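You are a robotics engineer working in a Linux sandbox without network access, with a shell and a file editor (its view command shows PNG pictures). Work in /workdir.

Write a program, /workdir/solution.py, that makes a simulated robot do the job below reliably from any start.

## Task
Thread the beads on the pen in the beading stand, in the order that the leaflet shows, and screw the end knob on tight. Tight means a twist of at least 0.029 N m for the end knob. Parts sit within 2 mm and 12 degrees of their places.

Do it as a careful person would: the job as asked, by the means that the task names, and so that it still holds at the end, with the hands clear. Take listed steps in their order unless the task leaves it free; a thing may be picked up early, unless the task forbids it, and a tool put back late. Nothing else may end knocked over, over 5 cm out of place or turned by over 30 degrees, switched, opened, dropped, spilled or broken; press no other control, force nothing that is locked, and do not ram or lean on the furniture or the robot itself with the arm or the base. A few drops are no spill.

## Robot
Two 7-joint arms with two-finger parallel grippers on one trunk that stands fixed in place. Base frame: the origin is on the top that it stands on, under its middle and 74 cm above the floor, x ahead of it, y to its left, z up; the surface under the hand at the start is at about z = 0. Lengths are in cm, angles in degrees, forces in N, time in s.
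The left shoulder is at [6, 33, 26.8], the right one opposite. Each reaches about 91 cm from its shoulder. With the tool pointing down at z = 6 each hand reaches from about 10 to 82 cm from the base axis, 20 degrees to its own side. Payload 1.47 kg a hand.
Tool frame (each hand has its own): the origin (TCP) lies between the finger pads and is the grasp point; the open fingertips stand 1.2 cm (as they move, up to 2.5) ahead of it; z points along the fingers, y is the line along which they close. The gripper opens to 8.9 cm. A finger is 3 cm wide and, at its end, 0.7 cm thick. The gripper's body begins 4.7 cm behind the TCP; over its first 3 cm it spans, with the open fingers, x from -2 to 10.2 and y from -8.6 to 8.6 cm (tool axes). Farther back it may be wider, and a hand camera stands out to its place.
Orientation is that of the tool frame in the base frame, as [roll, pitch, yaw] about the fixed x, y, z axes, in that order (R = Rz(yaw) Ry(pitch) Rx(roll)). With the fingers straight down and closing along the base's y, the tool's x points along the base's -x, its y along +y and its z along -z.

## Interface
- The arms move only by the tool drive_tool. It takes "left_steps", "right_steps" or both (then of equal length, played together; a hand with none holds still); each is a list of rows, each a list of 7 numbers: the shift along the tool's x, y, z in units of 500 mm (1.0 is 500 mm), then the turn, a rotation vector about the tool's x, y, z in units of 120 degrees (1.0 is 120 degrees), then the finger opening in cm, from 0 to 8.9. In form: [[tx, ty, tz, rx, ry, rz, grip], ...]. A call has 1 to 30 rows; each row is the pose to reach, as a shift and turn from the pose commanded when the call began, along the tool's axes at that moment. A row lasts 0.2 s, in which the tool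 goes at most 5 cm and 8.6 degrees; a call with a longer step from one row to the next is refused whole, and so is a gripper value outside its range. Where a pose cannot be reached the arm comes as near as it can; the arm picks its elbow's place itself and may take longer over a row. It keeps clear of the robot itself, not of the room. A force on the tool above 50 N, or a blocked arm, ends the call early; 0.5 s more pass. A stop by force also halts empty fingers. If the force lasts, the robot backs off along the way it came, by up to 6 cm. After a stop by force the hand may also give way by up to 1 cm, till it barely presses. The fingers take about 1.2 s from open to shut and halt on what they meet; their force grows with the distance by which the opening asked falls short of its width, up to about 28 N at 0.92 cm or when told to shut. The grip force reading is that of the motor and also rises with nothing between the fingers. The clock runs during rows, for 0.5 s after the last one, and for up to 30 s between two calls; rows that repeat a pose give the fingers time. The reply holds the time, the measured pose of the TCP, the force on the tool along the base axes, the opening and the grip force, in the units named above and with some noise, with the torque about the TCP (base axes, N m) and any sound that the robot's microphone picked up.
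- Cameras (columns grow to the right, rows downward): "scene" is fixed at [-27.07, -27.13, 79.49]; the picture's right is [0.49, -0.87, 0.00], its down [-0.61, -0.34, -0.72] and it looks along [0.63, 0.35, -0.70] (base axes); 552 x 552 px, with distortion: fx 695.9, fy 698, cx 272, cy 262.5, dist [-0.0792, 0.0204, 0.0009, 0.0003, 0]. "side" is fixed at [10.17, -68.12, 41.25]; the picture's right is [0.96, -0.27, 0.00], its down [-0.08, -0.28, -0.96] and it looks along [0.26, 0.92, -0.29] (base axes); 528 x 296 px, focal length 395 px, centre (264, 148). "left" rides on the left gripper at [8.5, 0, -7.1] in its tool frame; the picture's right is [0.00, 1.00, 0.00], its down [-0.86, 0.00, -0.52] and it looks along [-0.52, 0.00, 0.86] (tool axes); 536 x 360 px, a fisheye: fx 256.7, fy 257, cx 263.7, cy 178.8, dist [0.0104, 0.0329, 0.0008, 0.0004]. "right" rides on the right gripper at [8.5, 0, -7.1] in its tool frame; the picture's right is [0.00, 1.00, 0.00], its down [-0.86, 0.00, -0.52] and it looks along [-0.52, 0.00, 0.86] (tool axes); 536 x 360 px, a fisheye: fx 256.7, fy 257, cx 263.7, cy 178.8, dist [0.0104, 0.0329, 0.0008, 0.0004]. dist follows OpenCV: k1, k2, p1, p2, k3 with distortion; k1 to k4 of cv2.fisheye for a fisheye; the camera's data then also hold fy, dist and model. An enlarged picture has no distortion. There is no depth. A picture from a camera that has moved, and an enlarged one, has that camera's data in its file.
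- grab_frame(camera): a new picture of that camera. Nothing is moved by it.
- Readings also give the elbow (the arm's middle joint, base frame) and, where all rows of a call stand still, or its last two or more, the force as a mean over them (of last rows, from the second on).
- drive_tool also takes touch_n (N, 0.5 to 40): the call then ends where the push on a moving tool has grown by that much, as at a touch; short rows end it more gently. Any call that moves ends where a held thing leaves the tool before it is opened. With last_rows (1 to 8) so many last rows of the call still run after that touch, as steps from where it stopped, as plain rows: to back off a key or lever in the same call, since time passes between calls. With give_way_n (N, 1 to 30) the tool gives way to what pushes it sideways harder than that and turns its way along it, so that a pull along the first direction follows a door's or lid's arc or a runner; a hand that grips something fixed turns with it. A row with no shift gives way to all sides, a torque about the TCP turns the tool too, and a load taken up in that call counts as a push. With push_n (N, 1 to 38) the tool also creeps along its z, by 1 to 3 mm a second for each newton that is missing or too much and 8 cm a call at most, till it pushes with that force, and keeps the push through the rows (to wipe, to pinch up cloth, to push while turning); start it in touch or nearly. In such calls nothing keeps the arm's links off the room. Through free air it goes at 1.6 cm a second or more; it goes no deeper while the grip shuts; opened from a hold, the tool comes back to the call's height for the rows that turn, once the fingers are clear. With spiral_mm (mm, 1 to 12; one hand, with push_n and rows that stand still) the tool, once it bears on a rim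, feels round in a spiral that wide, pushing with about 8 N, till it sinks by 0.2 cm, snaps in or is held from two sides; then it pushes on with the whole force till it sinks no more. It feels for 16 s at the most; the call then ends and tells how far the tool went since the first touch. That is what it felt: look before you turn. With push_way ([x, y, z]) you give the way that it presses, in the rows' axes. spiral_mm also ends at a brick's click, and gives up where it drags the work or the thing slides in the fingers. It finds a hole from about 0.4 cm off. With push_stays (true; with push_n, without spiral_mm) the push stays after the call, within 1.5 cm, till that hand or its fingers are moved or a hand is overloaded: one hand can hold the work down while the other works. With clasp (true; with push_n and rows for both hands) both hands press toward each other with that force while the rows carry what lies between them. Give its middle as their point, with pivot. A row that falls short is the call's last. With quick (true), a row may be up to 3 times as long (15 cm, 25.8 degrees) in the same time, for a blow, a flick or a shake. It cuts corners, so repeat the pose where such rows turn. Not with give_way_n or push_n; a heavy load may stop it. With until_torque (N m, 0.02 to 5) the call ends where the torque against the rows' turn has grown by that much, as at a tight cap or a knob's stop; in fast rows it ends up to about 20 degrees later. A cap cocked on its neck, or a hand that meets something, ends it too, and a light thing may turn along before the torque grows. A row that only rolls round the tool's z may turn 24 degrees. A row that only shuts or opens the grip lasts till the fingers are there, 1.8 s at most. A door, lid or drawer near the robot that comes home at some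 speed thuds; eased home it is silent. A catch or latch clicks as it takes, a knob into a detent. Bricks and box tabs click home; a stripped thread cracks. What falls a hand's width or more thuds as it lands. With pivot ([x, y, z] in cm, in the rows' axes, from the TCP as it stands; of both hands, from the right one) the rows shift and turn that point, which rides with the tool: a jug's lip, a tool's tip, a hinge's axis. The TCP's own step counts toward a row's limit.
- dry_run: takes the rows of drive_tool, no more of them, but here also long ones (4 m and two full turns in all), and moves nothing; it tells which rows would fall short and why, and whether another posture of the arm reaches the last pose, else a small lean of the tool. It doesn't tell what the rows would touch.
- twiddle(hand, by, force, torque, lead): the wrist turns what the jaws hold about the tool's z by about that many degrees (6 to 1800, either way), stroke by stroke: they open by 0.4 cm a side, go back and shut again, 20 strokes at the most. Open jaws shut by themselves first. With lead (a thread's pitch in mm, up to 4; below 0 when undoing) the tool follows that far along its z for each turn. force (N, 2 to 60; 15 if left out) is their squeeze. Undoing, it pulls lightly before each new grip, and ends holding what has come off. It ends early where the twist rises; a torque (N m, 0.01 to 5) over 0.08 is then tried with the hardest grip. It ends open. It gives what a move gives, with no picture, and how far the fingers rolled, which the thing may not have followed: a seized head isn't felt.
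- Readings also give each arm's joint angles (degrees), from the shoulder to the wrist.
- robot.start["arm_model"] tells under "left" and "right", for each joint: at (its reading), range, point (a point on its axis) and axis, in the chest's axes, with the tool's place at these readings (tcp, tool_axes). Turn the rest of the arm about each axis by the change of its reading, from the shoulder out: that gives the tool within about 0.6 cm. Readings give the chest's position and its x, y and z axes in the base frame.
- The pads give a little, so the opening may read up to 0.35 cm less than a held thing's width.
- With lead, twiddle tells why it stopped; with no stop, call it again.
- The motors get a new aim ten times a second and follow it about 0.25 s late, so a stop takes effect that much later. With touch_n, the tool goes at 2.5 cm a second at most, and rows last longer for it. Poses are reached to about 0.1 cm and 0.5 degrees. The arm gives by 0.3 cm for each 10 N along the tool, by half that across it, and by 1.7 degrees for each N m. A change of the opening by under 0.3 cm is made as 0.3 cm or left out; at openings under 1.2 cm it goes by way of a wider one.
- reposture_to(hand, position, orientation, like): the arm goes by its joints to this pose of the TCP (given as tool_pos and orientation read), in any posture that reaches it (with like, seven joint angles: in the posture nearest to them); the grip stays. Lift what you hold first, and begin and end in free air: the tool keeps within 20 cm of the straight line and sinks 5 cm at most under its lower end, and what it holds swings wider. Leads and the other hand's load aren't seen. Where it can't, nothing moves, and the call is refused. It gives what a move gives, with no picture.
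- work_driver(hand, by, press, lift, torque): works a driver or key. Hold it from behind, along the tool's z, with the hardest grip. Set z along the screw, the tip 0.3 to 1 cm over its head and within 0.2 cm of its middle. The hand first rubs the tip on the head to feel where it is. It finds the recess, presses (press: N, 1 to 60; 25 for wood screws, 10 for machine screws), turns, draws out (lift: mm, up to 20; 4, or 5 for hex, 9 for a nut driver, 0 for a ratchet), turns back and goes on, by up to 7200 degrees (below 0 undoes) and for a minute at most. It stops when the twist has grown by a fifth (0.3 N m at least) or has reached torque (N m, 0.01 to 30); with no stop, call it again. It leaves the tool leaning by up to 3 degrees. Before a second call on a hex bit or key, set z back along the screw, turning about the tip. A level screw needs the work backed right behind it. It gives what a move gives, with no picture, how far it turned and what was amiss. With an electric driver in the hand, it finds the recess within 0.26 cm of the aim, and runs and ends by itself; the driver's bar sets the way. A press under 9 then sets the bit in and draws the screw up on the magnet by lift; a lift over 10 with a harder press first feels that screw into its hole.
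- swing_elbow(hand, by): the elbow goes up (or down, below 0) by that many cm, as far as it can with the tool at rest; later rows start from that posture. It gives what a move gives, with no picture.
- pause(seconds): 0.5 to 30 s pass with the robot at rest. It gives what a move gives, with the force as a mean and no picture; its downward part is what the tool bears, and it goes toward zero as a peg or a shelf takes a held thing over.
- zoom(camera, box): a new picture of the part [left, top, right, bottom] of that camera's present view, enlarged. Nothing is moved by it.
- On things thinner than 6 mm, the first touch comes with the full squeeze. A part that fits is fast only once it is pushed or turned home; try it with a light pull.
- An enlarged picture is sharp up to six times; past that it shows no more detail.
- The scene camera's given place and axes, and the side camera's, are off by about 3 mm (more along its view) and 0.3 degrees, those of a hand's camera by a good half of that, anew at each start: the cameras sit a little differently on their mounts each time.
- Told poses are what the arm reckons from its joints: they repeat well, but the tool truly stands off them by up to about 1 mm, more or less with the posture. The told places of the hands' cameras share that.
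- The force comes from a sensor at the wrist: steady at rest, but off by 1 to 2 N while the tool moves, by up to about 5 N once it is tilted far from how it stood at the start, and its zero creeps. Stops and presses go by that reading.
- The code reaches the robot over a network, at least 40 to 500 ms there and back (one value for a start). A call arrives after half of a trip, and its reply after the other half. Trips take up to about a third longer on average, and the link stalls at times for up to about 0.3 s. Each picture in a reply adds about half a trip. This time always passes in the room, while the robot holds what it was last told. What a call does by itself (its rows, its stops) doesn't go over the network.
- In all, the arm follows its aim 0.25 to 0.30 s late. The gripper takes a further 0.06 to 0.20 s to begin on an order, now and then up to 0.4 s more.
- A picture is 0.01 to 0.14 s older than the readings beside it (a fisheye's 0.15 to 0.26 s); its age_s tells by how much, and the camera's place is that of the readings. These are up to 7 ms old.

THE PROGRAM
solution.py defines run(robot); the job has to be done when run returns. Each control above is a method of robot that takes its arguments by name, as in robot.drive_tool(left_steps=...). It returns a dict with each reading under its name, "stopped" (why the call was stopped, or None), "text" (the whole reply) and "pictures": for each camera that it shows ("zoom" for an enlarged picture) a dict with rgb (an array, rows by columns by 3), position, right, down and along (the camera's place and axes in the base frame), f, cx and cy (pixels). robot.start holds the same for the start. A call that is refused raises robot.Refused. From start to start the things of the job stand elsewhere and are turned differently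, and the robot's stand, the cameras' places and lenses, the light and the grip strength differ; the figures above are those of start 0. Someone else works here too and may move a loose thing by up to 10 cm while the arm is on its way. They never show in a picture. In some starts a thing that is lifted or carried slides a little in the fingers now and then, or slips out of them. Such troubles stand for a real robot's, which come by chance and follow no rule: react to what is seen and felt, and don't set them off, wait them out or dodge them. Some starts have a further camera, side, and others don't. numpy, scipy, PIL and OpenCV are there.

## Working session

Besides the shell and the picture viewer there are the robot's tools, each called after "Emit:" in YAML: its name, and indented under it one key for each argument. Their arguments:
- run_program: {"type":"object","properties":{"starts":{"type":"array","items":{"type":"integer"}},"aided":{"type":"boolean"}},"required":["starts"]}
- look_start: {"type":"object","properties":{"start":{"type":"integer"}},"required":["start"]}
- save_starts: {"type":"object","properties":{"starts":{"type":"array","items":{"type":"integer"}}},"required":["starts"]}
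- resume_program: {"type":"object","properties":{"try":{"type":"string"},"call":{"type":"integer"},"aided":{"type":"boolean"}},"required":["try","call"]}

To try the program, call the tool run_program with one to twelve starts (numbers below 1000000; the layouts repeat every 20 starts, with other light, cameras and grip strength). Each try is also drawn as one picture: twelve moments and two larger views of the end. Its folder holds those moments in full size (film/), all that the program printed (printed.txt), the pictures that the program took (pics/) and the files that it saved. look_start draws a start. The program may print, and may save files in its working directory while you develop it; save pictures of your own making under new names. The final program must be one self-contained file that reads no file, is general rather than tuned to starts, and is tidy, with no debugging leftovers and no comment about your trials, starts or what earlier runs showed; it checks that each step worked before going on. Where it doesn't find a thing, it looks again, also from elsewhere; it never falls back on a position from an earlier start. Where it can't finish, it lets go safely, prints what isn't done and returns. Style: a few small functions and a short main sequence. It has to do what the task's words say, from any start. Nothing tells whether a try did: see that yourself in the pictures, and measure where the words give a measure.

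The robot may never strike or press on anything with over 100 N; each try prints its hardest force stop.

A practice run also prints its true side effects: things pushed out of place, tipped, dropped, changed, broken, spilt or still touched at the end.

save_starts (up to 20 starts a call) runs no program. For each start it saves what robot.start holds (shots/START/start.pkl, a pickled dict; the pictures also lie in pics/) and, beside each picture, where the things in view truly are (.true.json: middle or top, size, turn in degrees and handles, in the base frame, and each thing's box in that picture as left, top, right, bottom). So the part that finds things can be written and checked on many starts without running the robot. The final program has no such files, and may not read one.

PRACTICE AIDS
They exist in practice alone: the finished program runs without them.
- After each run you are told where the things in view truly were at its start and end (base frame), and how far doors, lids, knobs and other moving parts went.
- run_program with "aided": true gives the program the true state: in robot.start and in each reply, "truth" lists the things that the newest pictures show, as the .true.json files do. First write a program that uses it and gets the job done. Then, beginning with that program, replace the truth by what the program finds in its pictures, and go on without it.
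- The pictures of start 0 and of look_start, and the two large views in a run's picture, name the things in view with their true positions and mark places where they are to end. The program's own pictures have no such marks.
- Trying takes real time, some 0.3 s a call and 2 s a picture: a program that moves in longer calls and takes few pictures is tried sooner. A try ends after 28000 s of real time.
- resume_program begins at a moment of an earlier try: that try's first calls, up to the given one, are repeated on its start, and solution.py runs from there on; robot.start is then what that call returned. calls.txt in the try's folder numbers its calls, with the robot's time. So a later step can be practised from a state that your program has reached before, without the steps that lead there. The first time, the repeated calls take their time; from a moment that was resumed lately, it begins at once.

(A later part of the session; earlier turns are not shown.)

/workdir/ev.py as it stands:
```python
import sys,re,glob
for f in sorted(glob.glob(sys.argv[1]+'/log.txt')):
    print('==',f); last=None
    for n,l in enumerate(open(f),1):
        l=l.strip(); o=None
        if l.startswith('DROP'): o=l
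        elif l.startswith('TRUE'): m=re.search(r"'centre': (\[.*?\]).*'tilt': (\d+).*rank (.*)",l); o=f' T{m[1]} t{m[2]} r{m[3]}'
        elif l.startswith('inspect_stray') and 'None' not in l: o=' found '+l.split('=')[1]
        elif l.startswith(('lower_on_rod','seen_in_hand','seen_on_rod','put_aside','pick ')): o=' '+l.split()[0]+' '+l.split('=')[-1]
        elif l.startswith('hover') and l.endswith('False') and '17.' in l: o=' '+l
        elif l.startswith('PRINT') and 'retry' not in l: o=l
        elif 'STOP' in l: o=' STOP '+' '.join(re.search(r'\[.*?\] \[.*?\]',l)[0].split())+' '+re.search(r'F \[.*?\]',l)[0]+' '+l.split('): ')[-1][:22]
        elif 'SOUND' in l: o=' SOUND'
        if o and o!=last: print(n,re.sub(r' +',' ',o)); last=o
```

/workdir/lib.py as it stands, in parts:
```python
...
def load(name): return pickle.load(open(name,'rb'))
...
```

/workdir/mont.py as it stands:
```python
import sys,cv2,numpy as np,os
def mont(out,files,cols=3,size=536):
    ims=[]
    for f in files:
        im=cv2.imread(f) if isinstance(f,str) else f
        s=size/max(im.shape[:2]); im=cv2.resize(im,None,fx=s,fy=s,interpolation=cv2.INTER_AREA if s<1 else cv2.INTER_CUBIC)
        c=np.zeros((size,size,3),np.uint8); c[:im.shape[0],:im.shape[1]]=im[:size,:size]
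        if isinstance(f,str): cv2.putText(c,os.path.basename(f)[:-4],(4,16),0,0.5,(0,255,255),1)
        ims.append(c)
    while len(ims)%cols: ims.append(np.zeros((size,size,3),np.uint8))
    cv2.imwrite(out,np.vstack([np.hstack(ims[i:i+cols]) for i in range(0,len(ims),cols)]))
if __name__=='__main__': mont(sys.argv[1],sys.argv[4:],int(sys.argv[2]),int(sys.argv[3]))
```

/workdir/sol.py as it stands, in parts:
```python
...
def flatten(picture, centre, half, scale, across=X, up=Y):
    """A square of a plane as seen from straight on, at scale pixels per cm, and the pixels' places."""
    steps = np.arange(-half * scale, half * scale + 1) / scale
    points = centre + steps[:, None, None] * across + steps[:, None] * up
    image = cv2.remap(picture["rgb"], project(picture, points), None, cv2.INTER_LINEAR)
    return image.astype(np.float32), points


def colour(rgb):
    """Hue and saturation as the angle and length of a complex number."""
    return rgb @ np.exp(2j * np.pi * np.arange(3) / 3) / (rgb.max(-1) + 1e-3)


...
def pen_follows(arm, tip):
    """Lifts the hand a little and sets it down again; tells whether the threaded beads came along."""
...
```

Emit:
run_program:
  starts: [305,309,310,311,312,313]
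  aided: true

```text
start 305: the program ran to its end; ended at 57 s after 41 calls; force stops 0; side effects: none; picture: runs/032_start305/film.png
truly, at the start (base frame, cm): beadable pen middle [18.0, 27.5, 9.2], turned -90.0 degrees; disc bead middle [24.7, 2.2, 2.6], turned 76.0 degrees; spacer bead middle [23.3, 15.5, 2.5], turned 76.0 degrees; disc bead middle [19.2, -0.8, 2.6], turned 76.0 degrees; spacer bead middle [22.3, 11.4, 2.5], turned 76.0 degrees; glitter ball bead middle [26.7, 10.3, 3.1], turned 76.0 degrees; spacer bead middle [21.2, 7.4, 2.5], turned 76.0 degrees; disc bead middle [22.6, -6.0, 2.6], turned 76.0 degrees; spacer bead middle [20.2, 3.3, 2.5], turned 76.0 degrees; disc bead middle [18.1, -4.8, 2.6], turned 76.0 degrees; end knob middle [27.8, 14.4, 2.9], turned 76.0 degrees; beading leaflet middle [42.7, 28.9, 13.3], turned -90.0 degrees; barrel bead middle [23.6, -1.9, 2.9], turned 76.0 degrees; barrel bead middle [25.7, 6.2, 2.9], turned 76.0 degrees; folded purple t-shirt middle [38.0, -23.0, 3.1], turned -89.0 degrees; folded purple t-shirt middle [39.0, -22.5, 1.0], turned -91.0 degrees
truly, at the end (base frame, cm): beadable pen middle [18.0, 27.5, 9.2], turned -90.0 degrees; disc bead middle [24.7, 2.2, 2.6], turned 76.0 degrees; spacer bead middle [23.3, 15.5, 2.5], turned 76.0 degrees; disc bead middle [19.2, -0.8, 2.6], turned 76.0 degrees; spacer bead middle [22.3, 11.4, 2.5], turned 76.0 degrees; glitter ball bead middle [26.7, 10.3, 3.1], turned 76.0 degrees; spacer bead middle [21.2, 7.4, 2.5], turned 76.0 degrees; disc bead middle [22.6, -6.0, 2.6], turned 76.0 degrees; spacer bead middle [20.2, 3.3, 2.5], turned 76.0 degrees; disc bead middle [18.1, -4.8, 2.6], turned 76.0 degrees; end knob middle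 [27.8, 14.4, 2.9], turned 76.0 degrees; beading leaflet middle [42.7, 28.9, 13.3], turned -90.0 degrees; barrel bead middle [25.7, 6.2, 2.9], turned 76.0 degrees; barrel bead middle [23.6, -1.9, 2.9], turned 76.0 degrees; bead board middle [22.9, 4.8, 1.3], turned -104.0 degrees; beading stand middle [18.0, 27.5, 2.6], turned -90.0 degrees
Stopped: the pen's rod was not found. Not done: green disc, gold spacer, blue disc, gold spacer, pink ball, gold spacer, purple disc, gold spacer, red disc, end knob.

start 309: the program ran to its end; ended at 963 s after 610 calls; force stops 0; side effects: none; picture: runs/032_start309/film.png
truly, at the start (base frame, cm): beadable pen middle [18.0, 17.5, 9.2], turned -90.0 degrees; disc bead middle [22.0, -5.5, 2.6], turned 97.0 degrees; spacer bead middle [16.0, 6.5, 2.5], turned 97.0 degrees; disc bead middle [17.9, -10.2, 2.6], turned 97.0 degrees; spacer bead middle [16.5, 2.3, 2.5], turned 97.0 degrees; glitter ball bead middle [21.1, 2.8, 3.1], turned 97.0 degrees; spacer bead middle [17.0, -1.9, 2.5], turned 97.0 degrees; disc bead middle [23.0, -13.8, 2.6], turned 97.0 degrees; spacer bead middle [17.4, -6.0, 2.5], turned 97.0 degrees; disc bead middle [18.4, -14.4, 2.6], turned 97.0 degrees; end knob middle [20.6, 7.0, 2.9], turned 97.0 degrees; beading leaflet middle [46.3, 5.4, 13.3], turned -97.0 degrees; folded purple t-shirt middle [38.0, -33.0, 3.1], turned -89.0 degrees; barrel bead middle [22.5, -9.7, 2.9], turned 97.0 degrees; folded purple t-shirt middle [39.0, -32.5, 1.0], turned -91.0 degrees; barrel bead middle [21.5, -1.3, 2.9], turned 97.0 degrees
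truly, at the end (base frame, cm): beadable pen middle [18.0, 17.5, 9.2], turned -96.0 degrees; disc bead middle [18.0, 17.5, 9.8], turned 96.0 degrees; spacer bead middle [18.0, 17.5, 10.4], turned 13.0 degrees; disc bead middle [18.0, 17.5, 11.0], turned 98.0 degrees; spacer bead middle [18.0, 17.5, 11.6], turned 36.0 degrees; glitter ball bead middle [18.0, 17.5, 12.8], turned 96.0 degrees; spacer bead middle [18.0, 17.5, 14.0], turned 54.0 degrees; disc bead middle [18.0, 17.5, 14.6], turned 85.0 degrees; spacer bead middle [18.0, 17.5, 15.2], turned 96.0 degrees; disc bead middle [18.0, 17.5, 15.8], turned 103.0 degrees; end knob middle [18.0, 17.5, 16.9], turned 22.0 degrees; beading stand middle [18.0, 17.5, 2.6], turned -90.0 degrees; barrel bead middle [21.6, -1.3, 2.9], turned 97.0 degrees; bead board middle [19.6, -3.6, 1.3], turned -83.0 degrees; beading leaflet middle [46.3, 5.4, 13.3], turned -97.0 degrees; barrel bead middle [22.6, -9.6, 2.9], turned 97.0 degrees
The beads are threaded and the end knob is tight.

start 310: the program ran to its end; ended at 758 s after 603 calls; force stops 0; side effects: none; picture: runs/032_start310/film.png
truly, at the start (base frame, cm): beadable pen middle [28.0, 12.5, 9.2], turned -90.0 degrees; disc bead middle [27.7, -8.4, 2.6], turned 122.0 degrees; spacer bead middle [17.1, -0.2, 2.5], turned 122.0 degrees; disc bead middle [26.1, -14.4, 2.6], turned 122.0 degrees; spacer bead middle [19.4, -3.7, 2.5], turned 122.0 degrees; glitter ball bead middle [23.2, -1.3, 3.1], turned 122.0 degrees; spacer bead middle [21.6, -7.3, 2.5], turned 122.0 degrees; disc bead middle [32.2, -15.5, 2.6], turned 122.0 degrees; spacer bead middle [23.8, -10.8, 2.5], turned 122.0 degrees; disc bead middle [28.3, -17.9, 2.6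], turned 122.0 degrees; end knob middle [21.0, 2.3, 2.9], turned 122.0 degrees; beading leaflet middle [54.0, 15.9, 13.3], turned -75.0 degrees; folded purple t-shirt middle [48.0, -37.9, 3.1], turned -89.0 degrees; folded purple t-shirt middle [49.0, -37.5, 1.0], turned -91.0 degrees; beading stand middle [28.0, 12.5, 2.6], turned -90.0 degrees; barrel bead middle [30.0, -11.9, 2.9], turned 122.0 degrees
truly, at the end (base frame, cm): beadable pen middle [28.0, 12.5, 9.2], turned -96.0 degrees; disc bead middle [28.0, 12.5, 9.8], turned 138.0 degrees; spacer bead middle [28.0, 12.5, 11.6], turned 82.0 degrees; disc bead middle [28.0, 12.5, 11.0], turned 148.0 degrees; glitter ball bead middle [28.0, 12.6, 12.8], turned 139.0 degrees; spacer bead middle [28.0, 12.5, 15.2], turned 162.0 degrees; disc bead middle [28.0, 12.5, 14.6], turned 135.0 degrees; spacer bead middle [27.9, 12.5, 14.0], turned 154.0 degrees; disc bead middle [27.9, 12.5, 15.8], turned 139.0 degrees; end knob middle [28.0, 12.5, 16.9], turned 108.0 degrees; beading stand middle [28.0, 12.5, 2.6], turned -90.0 degrees; barrel bead middle [25.5, -4.8, 2.9], turned 122.0 degrees; beading leaflet middle [54.0, 15.9, 13.3], turned -75.0 degrees; bead board middle [24.7, -7.8, 1.3], turned -58.0 degrees; barrel bead middle [30.0, -11.9, 2.9], turned 122.0 degrees
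The beads are threaded and the end knob is tight.

start 311: the program ran to its end; ended at 1258 s after 810 calls; force stops 0; side effects: none; picture: runs/032_start311/film.png
truly, at the start (base frame, cm): beadable pen middle [28.0, 17.5, 9.2], turned -90.0 degrees; disc bead middle [25.3, -8.1, 2.6], turned 92.0 degrees; spacer bead middle [20.3, 4.3, 2.5], turned 92.0 degrees; disc bead middle [20.8, -12.5, 2.6], turned 92.0 degrees; spacer bead middle [20.4, 0.1, 2.5], turned 92.0 degrees; glitter ball bead middle [25.0, 0.3, 3.1], turned 92.0 degrees; spacer bead middle [20.6, -4.1, 2.5], turned 92.0 degrees; disc bead middle [25.6, -16.5, 2.6], turned 92.0 degrees; spacer bead middle [20.7, -8.3, 2.5], turned 92.0 degrees; disc bead middle [21.0, -16.7, 2.6], turned 92.0 degrees; end knob middle [24.9, 4.5, 2.9], turned 92.0 degrees; barrel bead middle [25.2, -3.9, 2.9], turned 92.0 degrees; barrel bead middle [25.4, -12.3, 2.9], turned 92.0 degrees; beading leaflet middle [54.0, 14.4, 13.3], turned -70.0 degrees; beading stand middle [28.0, 17.5, 2.6], turned -90.0 degrees; bead board middle [22.9, -6.1, 1.3], turned -88.0 degrees
truly, at the end (base frame, cm): beadable pen middle [28.0, 17.5, 9.2], turned -90.0 degrees; disc bead middle [28.0, 17.6, 9.8], turned 124.0 degrees; spacer bead middle [28.0, 17.5, 10.4], turned 120.0 degrees; disc bead middle [27.9, 17.5, 11.0], turned 122.0 degrees; spacer bead middle [28.0, 17.6, 11.6], turned 133.0 degrees; glitter ball bead middle [28.0, 17.5, 12.8], turned 124.0 degrees; spacer bead middle [28.0, 17.5, 14.0], turned 126.0 degrees; disc bead middle [28.0, 17.5, 14.6], turned 125.0 degrees; spacer bead middle [27.9, 17.5, 15.2], turned 125.0 degrees; disc bead middle [28.0, 17.5, 15.8],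 turned 124.0 degrees; end knob middle [10.9, 20.6, 0.6], turned -122.0 degrees; barrel bead middle [25.5, -12.3, 2.9], turned 92.0 degrees; barrel bead middle [25.2, -3.9, 2.9], turned 92.0 degrees; bead board middle [23.0, -6.1, 1.3], turned -88.0 degrees; beading stand middle [28.0, 17.5, 2.6], turned -90.0 degrees; folded purple t-shirt middle [48.0, -32.9, 3.1], turned -89.0 degrees
Stopped: the end knob could not be picked up. Not done: end knob.

start 312: the program ran to its end; ended at 1245 s after 838 calls; force stops 0; side effects: none; picture: runs/032_start312/film.png
truly, at the start (base frame, cm): beadable pen middle [23.0, 7.5, 9.2], turned -90.0 degrees; disc bead middle [25.1, -17.8, 2.6], turned 80.0 degrees; spacer bead middle [22.9, -4.5, 2.5], turned 80.0 degrees; disc bead middle [19.9, -21.1, 2.6], turned 80.0 degrees; spacer bead middle [22.1, -8.7, 2.5], turned 80.0 degrees; glitter ball bead middle [26.7, -9.5, 3.1], turned 80.0 degrees; spacer bead middle [21.4, -12.8, 2.5], turned 80.0 degrees; disc bead middle [23.6, -26.0, 2.6], turned 80.0 degrees; spacer bead middle [20.6, -16.9, 2.5], turned 80.0 degrees; disc bead middle [19.1, -25.2, 2.6], turned 80.0 degrees; end knob middle [27.4, -5.4, 2.9], turned 80.0 degrees; beading leaflet middle [47.4, -6.3, 13.3], turned -95.0 degrees; folded purple t-shirt middle [43.0, -43.0, 3.1], turned -89.0 degrees; folded purple t-shirt middle [44.0, -42.6, 1.0], turned -91.0 degrees; barrel bead middle [25.9, -13.6, 2.9], turned 80.0 degrees; barrel bead middle [24.4, -21.9, 2.9], turned 80.0 degrees
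truly, at the end (base frame, cm): beadable pen middle [22.8, 7.6, 9.2], turned -99.0 degrees; disc bead middle [22.8, 7.6, 9.8], turned 95.0 degrees; spacer bead middle [22.8, 7.6, 10.4], turned 94.0 degrees; disc bead middle [22.8, 7.6, 11.0], turned 95.0 degrees; spacer bead middle [22.8, 7.6, 11.6], turned 88.0 degrees; glitter ball bead middle [22.8, 7.6, 12.8], turned 86.0 degrees; spacer bead middle [22.8, 7.6, 14.0], turned 87.0 degrees; disc bead middle [22.8, 7.6, 14.6], turned 120.0 degrees; spacer bead middle [22.8, 7.6, 15.2], turned 84.0 degrees; disc bead middle [22.8, 7.6, 15.8], turned 2.0 degrees; end knob middle [22.8, 7.6, 16.9], turned 18.0 degrees; beading stand middle [22.8, 7.6, 2.6], turned -93.0 degrees; barrel bead middle [25.9, -13.6, 2.9], turned 80.0 degrees; beading leaflet middle [47.4, -6.3, 13.3], turned -95.0 degrees; bead board middle [23.3, -15.2, 1.3], turned -100.0 degrees; barrel bead middle [24.4, -21.9, 2.9], turned 80.0 degrees
The beads are threaded and the end knob is tight.

start 313: the program ran to its end; ended at 991 s after 629 calls; force stops 0; side effects: none; picture: runs/032_start313/film.png
truly, at the start (base frame, cm): beadable pen middle [23.0, 17.5, 9.2], turned -90.0 degrees; disc bead middle [29.7, -5.4, 2.6], turned 89.0 degrees; spacer bead middle [25.4, 7.3, 2.5], turned 89.0 degrees; disc bead middle [25.1, -9.5, 2.6], turned 89.0 degrees; spacer bead middle [25.3, 3.1, 2.5], turned 89.0 degrees; glitter ball bead middle [29.9, 3.0, 3.1], turned 89.0 degrees; spacer bead middle [25.2, -1.1, 2.5], turned 89.0 degrees; disc bead middle [29.6, -13.8, 2.6], turned 89.0 degrees; spacer bead middle [25.1, -5.3, 2.5], turned 89.0 degrees; disc bead middle [25.0, -13.7, 2.6], turned 89.0 degrees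; end knob middle [30.0, 7.2, 2.9], turned 89.0 degrees; folded purple t-shirt middle [43.0, -33.0, 3.1], turned -89.0 degrees; folded purple t-shirt middle [44.0, -32.5, 1.0], turned -91.0 degrees; beading leaflet middle [49.1, 13.5, 13.3], turned -89.0 degrees; barrel bead middle [29.7, -9.6, 2.9], turned 89.0 degrees; barrel bead middle [29.8, -1.2, 2.9], turned 89.0 degrees
truly, at the end (base frame, cm): beadable pen middle [23.0, 17.5, 9.2], turned -96.0 degrees; disc bead middle [23.0, 17.5, 9.8], turned 108.0 degrees; spacer bead middle [23.0, 17.5, 10.4], turned 102.0 degrees; disc bead middle [23.0, 17.5, 11.0], turned 113.0 degrees; spacer bead middle [23.0, 17.5, 11.7], turned 113.0 degrees; glitter ball bead middle [23.0, 17.5, 12.8], turned 94.0 degrees; spacer bead middle [23.0, 17.5, 14.0], turned 118.0 degrees; disc bead middle [23.0, 17.5, 14.6], turned 124.0 degrees; spacer bead middle [23.0, 17.5, 15.2], turned 102.0 degrees; disc bead middle [23.0, 17.5, 15.9], turned 109.0 degrees; end knob middle [23.0, 17.5, 16.9], turned -87.0 degrees; beading stand middle [23.0, 17.5, 2.6], turned -90.0 degrees; beading leaflet middle [49.1, 13.5, 13.3], turned -89.0 degrees; barrel bead middle [29.7, -1.1, 2.9], turned 90.0 degrees; bead board middle [27.4, -3.2, 1.3], turned -91.0 degrees; barrel bead middle [29.6, -9.5, 2.9], turned 90.0 degrees
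The beads are threaded and the end knob is tight.
```

```bash
cd /workdir; sed -n '/calibrate>/,$p' runs/032_start305/log.txt | cut -c1-190 | head -40; echo; python3 ev.py runs/032_start312 | cut -c1-120 | sed -n '/DROP/,$p' | head -30;  python3 ev.py runs/032_start311 | cut -c1-120 | sed -n '/DROP/,$p' | head -20
```

```text
calibrate>  
  reachable  [ 18.33  27.67  13.2  -26.49   0.  ] = True
    #20 drive r t32.5 [18.25, 27.76, 24.02] [179.9, 0.1, -26.4] F [0.2, -0.1, -0.2] Tz 0.01 op 3.25 j [ 74  30   6  74  -3  76 107]  
  hover  [18.33 27.67 13.2 ]  = True
    #21 drive r t33.7 [16.63, 24.03, 24.06] [180.0, 0.2, -26.4] F [0.2, 0.2, -0.1] Tz 0.0 op 3.25 j [ 74  21   6  87  -2  72 107]  
    pic z/006_find_tip ([18.33 27.67 16.  ] 45)
    #23 drive r t35.2 [20.1, 31.25, 23.99] [179.9, 0.2, -26.4] F [0.0, 0.5, -0.4] Tz 0.02 op 3.25 j [ 74  41   6  56  -4  83 106]  
    pic z/007_find_tip ([18.33 27.67 16.  ] 45)
    #25 drive r t36.3 [18.3, 27.62, 24.01] [-179.6, -0.2, -26.9] F [0.0, 0.0, 0.0] Tz 0.01 op 3.25 j [ 74  30   6  75  -3  75 107]  
  fit_shape ( ) ROD [18.33 27.67 17.  ] (1 1 0.700) = (0.643 [18.06 27.63 16.75])
  fit_shape () ROD [18.06 27.63 16.75] (0.060 0.060 0) = (0.618 [18.04 27.63 16.75])
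  fit_shape () ROD [18.06 27.63 16.75] (0.060 0.060 0) = (0.692 [18.08 27.63 16.75])
  find_tip  9.350  = [18.06 27.63 17.  ]
      dry right hand would fall short: row 2, 3, 4, 5, 6, 7 (row 2: the arm would meet the other arm; short by 0.0 cm and 21.0 degrees; another posture of the arm reaches
  reachable  [ 18.33  27.67  13.2  108.51   0.  ] = False
  hover  [18.33 27.67 13.2 ]  = False
    #27 drive r t39.3 [35.03, 13.18, 41.06] [-179.9, -0.1, -26.3] F [0.0, 0.0, 0.0] Tz 0.0 op 3.25 j [57 18  1 63  0 98 84]  
    #28 repos r t40.6 [34.99, 12.93, 40.98] [-180.0, -0.1, 0.0] F [0.1, 0.1, 0.0] Tz 0.01 op 3.25 j [55 18  4 64 -1 98 58]  
    pic z/008_survey ()
  match_outline  bead board = (0.950 75 [23.   5.   0.4])
  match_outline  beading stand = (0.859 0 [18.   27.67  0.8 ])
  match_leaflet  (0.950 75 [23.   5.   0.4]) = (0.957 -90 [33. 29.  0.])
  hover  [18.   27.67 13.2 ]  = False
    #30 drive r t42.7 [31.01, 3.03, 39.98] [180.0, 0.2, -0.1] F [0.1, 0.3, -0.2] Tz 0.02 op 3.25 j [52 -6  3 95  0 91 55]  
    #31 repos r t44.1 [30.99, 2.97, 39.94] [-179.9, 0.1, -30.1] F [0.1, 0.2, 0.3] Tz 0.01 op 3.25 j [ 78  -7 -20  96  -2  91  87]  
    pic z/009_survey ()
  match_outline  bead board = (0.968 75 [23.   5.   0.4])
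  match_outline  beading stand = (0.778 0 [18.   27.67  0.8 ])
  match_leaflet  (0.968 75 [23.   5.   0.4]) = (0.781 -90 [33. 28.  0.])
  hover  [18.   27.67 13.2 ]  = False
    #33 drive r t46.7 [30.01, 19.1, 42.02] [179.9, 0.0, -29.9] F [0.1, 0.3, -0.3] Tz 0.0 op 3.25 j [ 73  30 -16  44   8 107  92]  
    #34 repos r t48.6 [29.97, 19.02, 42.01] [180.0, 0.1, 25.2] F [-0.2, 0.2, -0.3] Tz 0.01 op 3.25 j [ 65  29   0  45   0 106  40]  
    pic z/010_survey ()
  match_outline  bead board = (0.822 75 [22.67  5.    0.4 ])
  match_outline  beading stand = (0.929 0 [18.   27.67  0.8 ])
  match_leaflet  (0.822 75 [22.67  5.    0.4 ]) = (0.629 -90 [32.67 29.    0.  ])
  hover  [18.   27.67 13.2 ]  = False
    #36 drive r t51.0 [40.72, 10.94, 44.98] [180.0, 0.1, 25.0] F [0.0, 0.2, 0.1] Tz 0.01 op 3.25 j [ 52  33  -2  33   1 114  26]  
    #37 repos r t52.2 [40.69, 11.04, 45.02] [180.0, 0.1, 0.0] F [0.2, 0.1, -0.2] Tz 0.01 op 3.25 j [ 54  34  -5  30   3 115  51]  
    pic z/011_survey ()

762 DROP end knob [28. -4.19 24.04] -22
834  T[17.6, -3.4, 0.7] t127 r[]
862  found ([17.88 -3.29 0.64] 90 30)
883  put_aside [ 14.86 -13.13 0.62]
897  found ([ 14.92 -13.27 0.64] 90 240)
908  pick ([-0.8 0.12 1.87] -90)
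925  seen_in_hand [-0.4 0.05 2.75]
938  lower_on_rod True
939  SOUND
1009  T[13.3, 10.8, 0.6] t90 r[]
1065  found ([13.39 10.82 0.64] 90 60)
1080  pick ([-0.73 0.03 1.84] -90)
1096  seen_in_hand [-0.73 -0.07 1.84]
1103  STOP [23.24, 9.62, 18.15] [20.2, -90.0, 58.8] F [0.0, -0.7, 0.8] the force on the tool 
1109  lower_on_rod True
1251 PRINT The beads are threaded and the end knob is tight.
641 DROP end knob [25.6 9.4 24.02] -39
713  T[10.9, 20.6, 0.6] t90 r[0]
727  found ([10.93 20.64 0.64] 90 330)
868  T[10.9, 20.6, 0.6] t90 r[0]
882  found ([10.94 20.63 0.64] 90 330)
1022  T[10.9, 20.6, 0.6] t90 r[0, 3]
1036  found ([10.95 20.64 0.64] 90 330)
1122  found ([10.99 20.67 0.64] 90 330)
1221  T[10.9, 20.6, 0.6] t90 r[]
1278 PRINT Stopped: the end knob could not be picked up. Not done: end knob.
```

```bash
cd /workdir; sed -n '897,940p' runs/032_start312/log.txt | grep -v "reachable\|fit_shape ()" | cut -c1-190; python3 mont.py v/a.jpg 4 450 $(sed -n '897,940p;1080,1110p' runs/032_start312/log.txt | grep -o "z/[0-9]*_\(seen_in_hand\|pen_follows\)" | sed 's|^|runs/032_start312/|; s|$|.jpg|')
```

```text
  inspect_stray  end knob [ 14.86 -13.13   0.62]  = ([ 14.92 -13.27   0.64] 90 240)
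    #543 drive l t806.5 [14.56, -13.96, 23.99] [180.0, 0.1, -119.9] F [0.0, 0.4, 0.6] Tz 0.02 op 2.11 j [ 62   1  18 114   0  65 -40]  
    #544 drive l t814.9 [14.49, -13.79, 5.54] [180.0, 0.2, -119.8] F [0.5, 0.6, 0.4] Tz 0.02 op 2.11 j [ 62  18  17 127  -9  37 -34]  
    #545 drive l t817.2 [14.61, -14.0, 2.51] [-179.9, -0.3, -119.8] F [0.1, 0.0, 0.2] Tz 0.02 op 2.11 j [ 63  22  16 127 -11  32 -32]  
    #546 drive l t818.5 [14.62, -14.01, 2.51] [-179.9, -0.3, -120.3] F [-0.1, 0.0, 0.2] Tz 0.02 op 1.24 j [ 63  22  16 127 -11  32 -33]  
  grasp  [ 14.57 -13.87   2.54] = True
    #547 drive l t820.5 [14.57, -13.96, 4.54] [179.5, -0.1, -119.8] F [-0.2, 0.3, 0.2] Tz 0.01 op 1.24 j [ 62  20  18 126  -9  36 -34]  
    #548 drive l t822.4 [14.49, -13.87, 24.08] [-179.6, 0.1, -119.8] F [-0.7, 0.2, 0.1] Tz 0.02 op 1.24 j [ 59   1  21 114  -1  65 -40]  
  pick  end knob  = ([-0.8   0.12  1.87] -90)
set_on_rod>  end knob ([-0.8   0.12  1.87] -90) 16.130 
    #550 drive l t825.7 [23.39, 7.58, 23.94] [-180.0, 0.2, -55.9] F [-0.7, 0.1, -0.1] Tz 0.01 op 1.24 j [ 46 -33   8 144   5  68  -5]  
  hover  [23.33  7.67 13.2 ]  = True
    #551 drive l t826.8 [20.05, 5.42, 24.02] [179.8, -0.3, -55.7] F [-0.3, -0.2, 0.3] Tz 0.01 op 1.24 j [ 48 -34  12 145   8  68   0]  
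    pic z/125_find_tip ([23.33  7.67 16.  ] 45)
    #553 drive l t828.4 [26.68, 9.94, 23.98] [-179.7, 0.2, -55.4] F [-0.8, 0.2, 0.3] Tz 0.01 op 1.24 j [ 43 -32   5 144   2  68  -9]  
    pic z/126_find_tip ([23.33  7.67 16.  ] 45)
    #555 drive l t830.0 [23.25, 7.75, 23.96] [179.9, -0.2, -55.8] F [-0.3, -0.2, 0.1] Tz 0.01 op 1.24 j [ 45 -34   9 145   5  68  -5]  
  fit_shape ( ) ROD [23.33  7.67 17.  ] (1 1 0.700) = (0.555 [23.14  7.56 16.91])
  find_tip  16.130  = [23.14  7.56 17.  ]
    pic z/127_seen_in_hand ([22.7   8.34 22.09] 40)
  seen_in_hand  end knob ([-0.8   0.12  1.87] -90) = [-0.4   0.05  2.75]
      dry left hand would fall short: row 2, 3, 4, 5, 6 (row 2: joint 2, 4 at its end (1 is at the shoulder); short by 0.1 cm and 37.0 degrees; another posture of the arm
    #559 drive l t837.0 [23.11, 7.41, 24.06] [-95.0, -90.0, 174.1] F [0.0, 0.0, -0.3] Tz 0.04 op 1.24 j [  65 -108 -119  176  -49   43  -66]  
  hover  [23.14  7.56 17.  ]  = True
    #560 drive l t840.4 [23.73, 10.32, 18.85] [107.7, -89.9, -28.6] F [-0.2, 0.0, -0.1] Tz 0.05 op 1.24 j [  58 -102 -125  172  -42   50  -80]  
    #561 drive l t842.5 [23.72, 10.23, 17.23] [-84.9, -90.0, 163.9] F [-0.2, 0.3, 1.0] Tz 0.05 op 1.24 j [  58 -101 -128  171  -44   50  -83]  
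    pic z/128_pen_follows ([23.14  7.56 14.5 ] 45)
    #563 drive l t844.3 [23.74, 10.26, 18.06] [113.3, -90.0, -34.3] F [-0.1, 0.5, -0.2] Tz 0.06 op 1.24 j [  58 -101 -127  172  -43   50  -82]  
    pic z/129_pen_follows ([23.14  7.56 14.5 ] 45)
    #565 drive l t846.1 [23.74, 10.27, 17.27] [113.2, -90.0, -34.1] F [-0.1, 0.3, 0.3] Tz 0.05 op 1.24 j [  58 -101 -128  171  -44   50  -83]  
  pen_follows  [23.14  7.56 17.  ] = True
  lower_on_rod  end knob [-0.4   0.05  2.75] [23.14  7.56 17.  ] 16.130 = True
    #566 drive l t847.4 [23.73, 10.27, 17.28] [111.1, -90.0, -32.2] F [0.0, -0.1, 0.2] Tz 0.02 op 2.44 j [  59 -101 -128  171  -43   50  -83]  SOUND [('heard', 'thud')]
    #567 drive l t848.7 [23.68, 10.23, 23.9] [126.4, -89.9, -47.6] F [-0.5, 0.6, 0.0] Tz 0.1 op 2.44 j [  58 -104 -113  175  -35   48  -74]  
```

View /workdir/v/a.jpg

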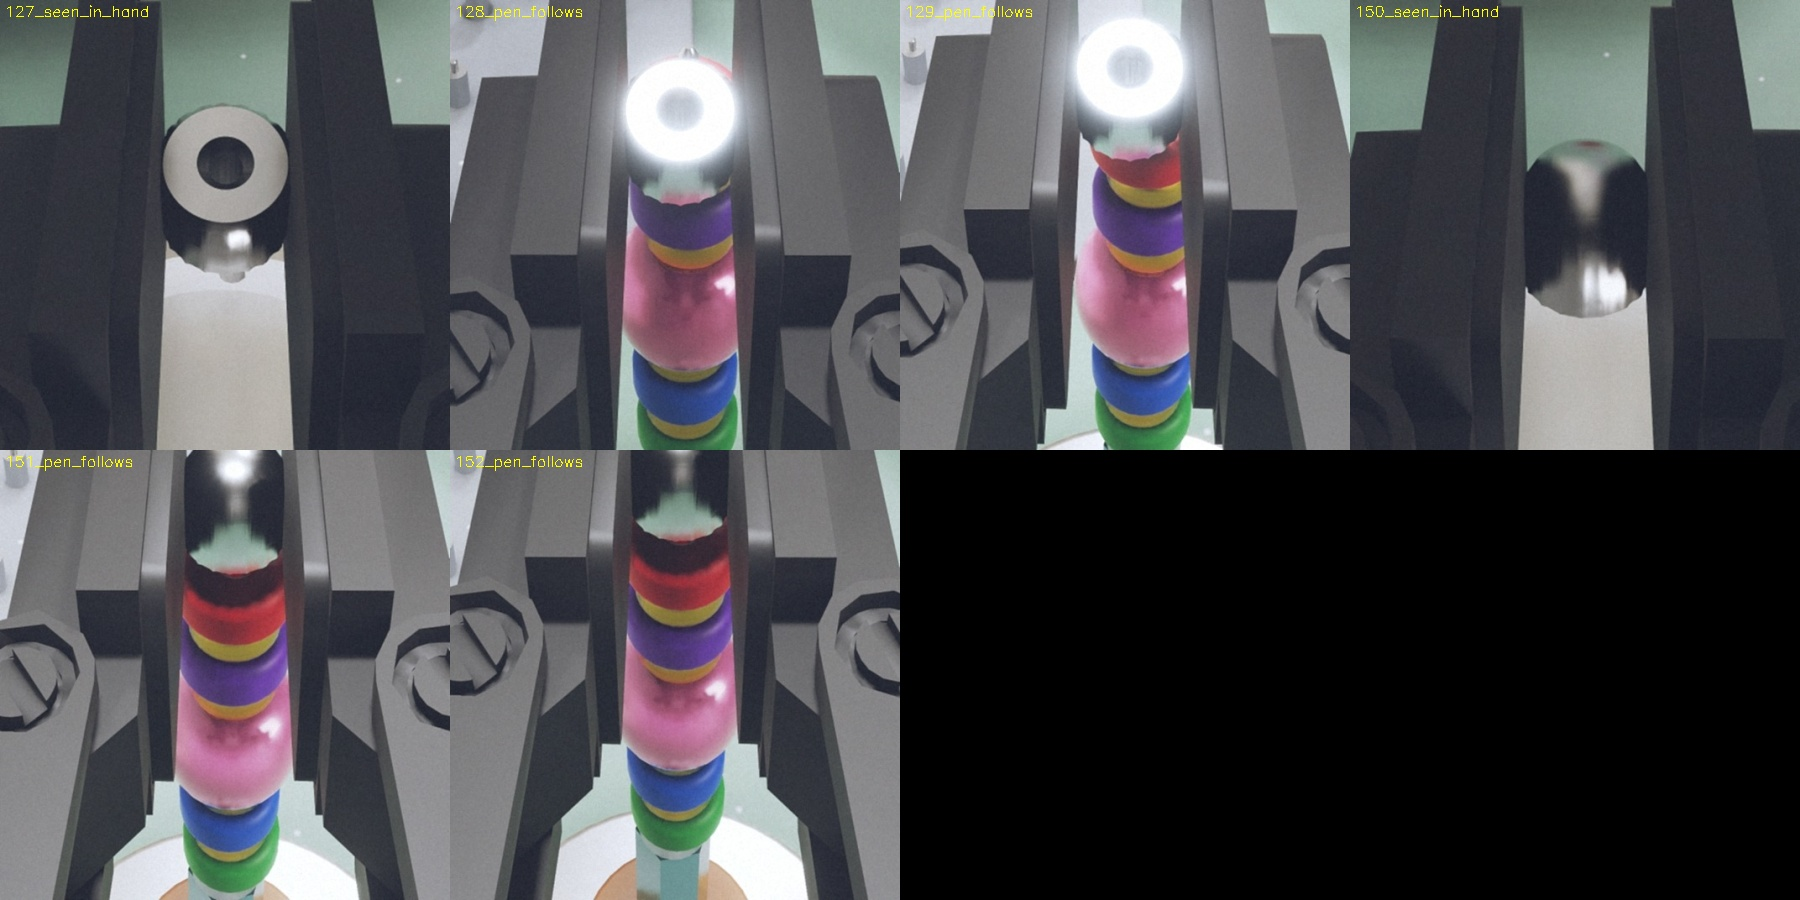

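```bash
cd /workdir; cat > t25.py <<'E'
from t19 import *
for d in sorted(glob.glob('runs/027*')+glob.glob('runs/032*')):
    g=sorted(glob.glob(d+'/z/*pen_follows.pkl'))
    for a,b in zip(g[::2],g[1::2]):
        A,B=load(a),load(b); beads=A['args'][0]; lift=B['p']-A['p']; yv=A['R'][:,1]; out=[]
        for dz,chroma in ((0,0),(0,1),(-.7,1),(-1.5,1)):
            c=beads+dz*Z
            f,s,m=(flatten(p,q,1,12,yv,Z)[0] for p,q in ((A,c),(B,c),(B,c+lift)))
            if chroma: f,s,m=(colour(x[8:17]+20) for x in (f,s,m))
            out.append(norm(m-f)/norm(s-f))
        print(a[5:23],A['R'][2,2].round(1),A['R'][2,0].round(1),np.array(out))
E
python3 t25.py
```

```text
027_start120/z/093 -1.0 0.0 [ 0.24  0.06  0.08  0.08]
027_start123/z/090 -1.0 0.0 [ 0.13  0.09  0.12  0.17]
027_start126/z/093 -1.0 -0.0 [ 0.32  0.17  0.27  0.30]
027_start139/z/088 -1.0 0.0 [ 0.19  0.05  0.05  0.07]
027_start202/z/093 -1.0 -0.0 [ 0.43  0.25  0.40  0.46]
032_start309/z/107 -0.0 -1.0 [ 0.29  0.16  0.18  0.79]
032_start310/z/104 0.0 -1.0 [ 0.32  0.06  0.08  0.94]
032_start312/z/128 -0.0 1.0 [ 0.63  1.11  1.59  1.76]
032_start312/z/151 -0.0 1.0 [ 0.39  0.09  0.13  0.15]
032_start313/z/110 0.0 1.0 [ 0.14  0.06  0.13  0.13]
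```

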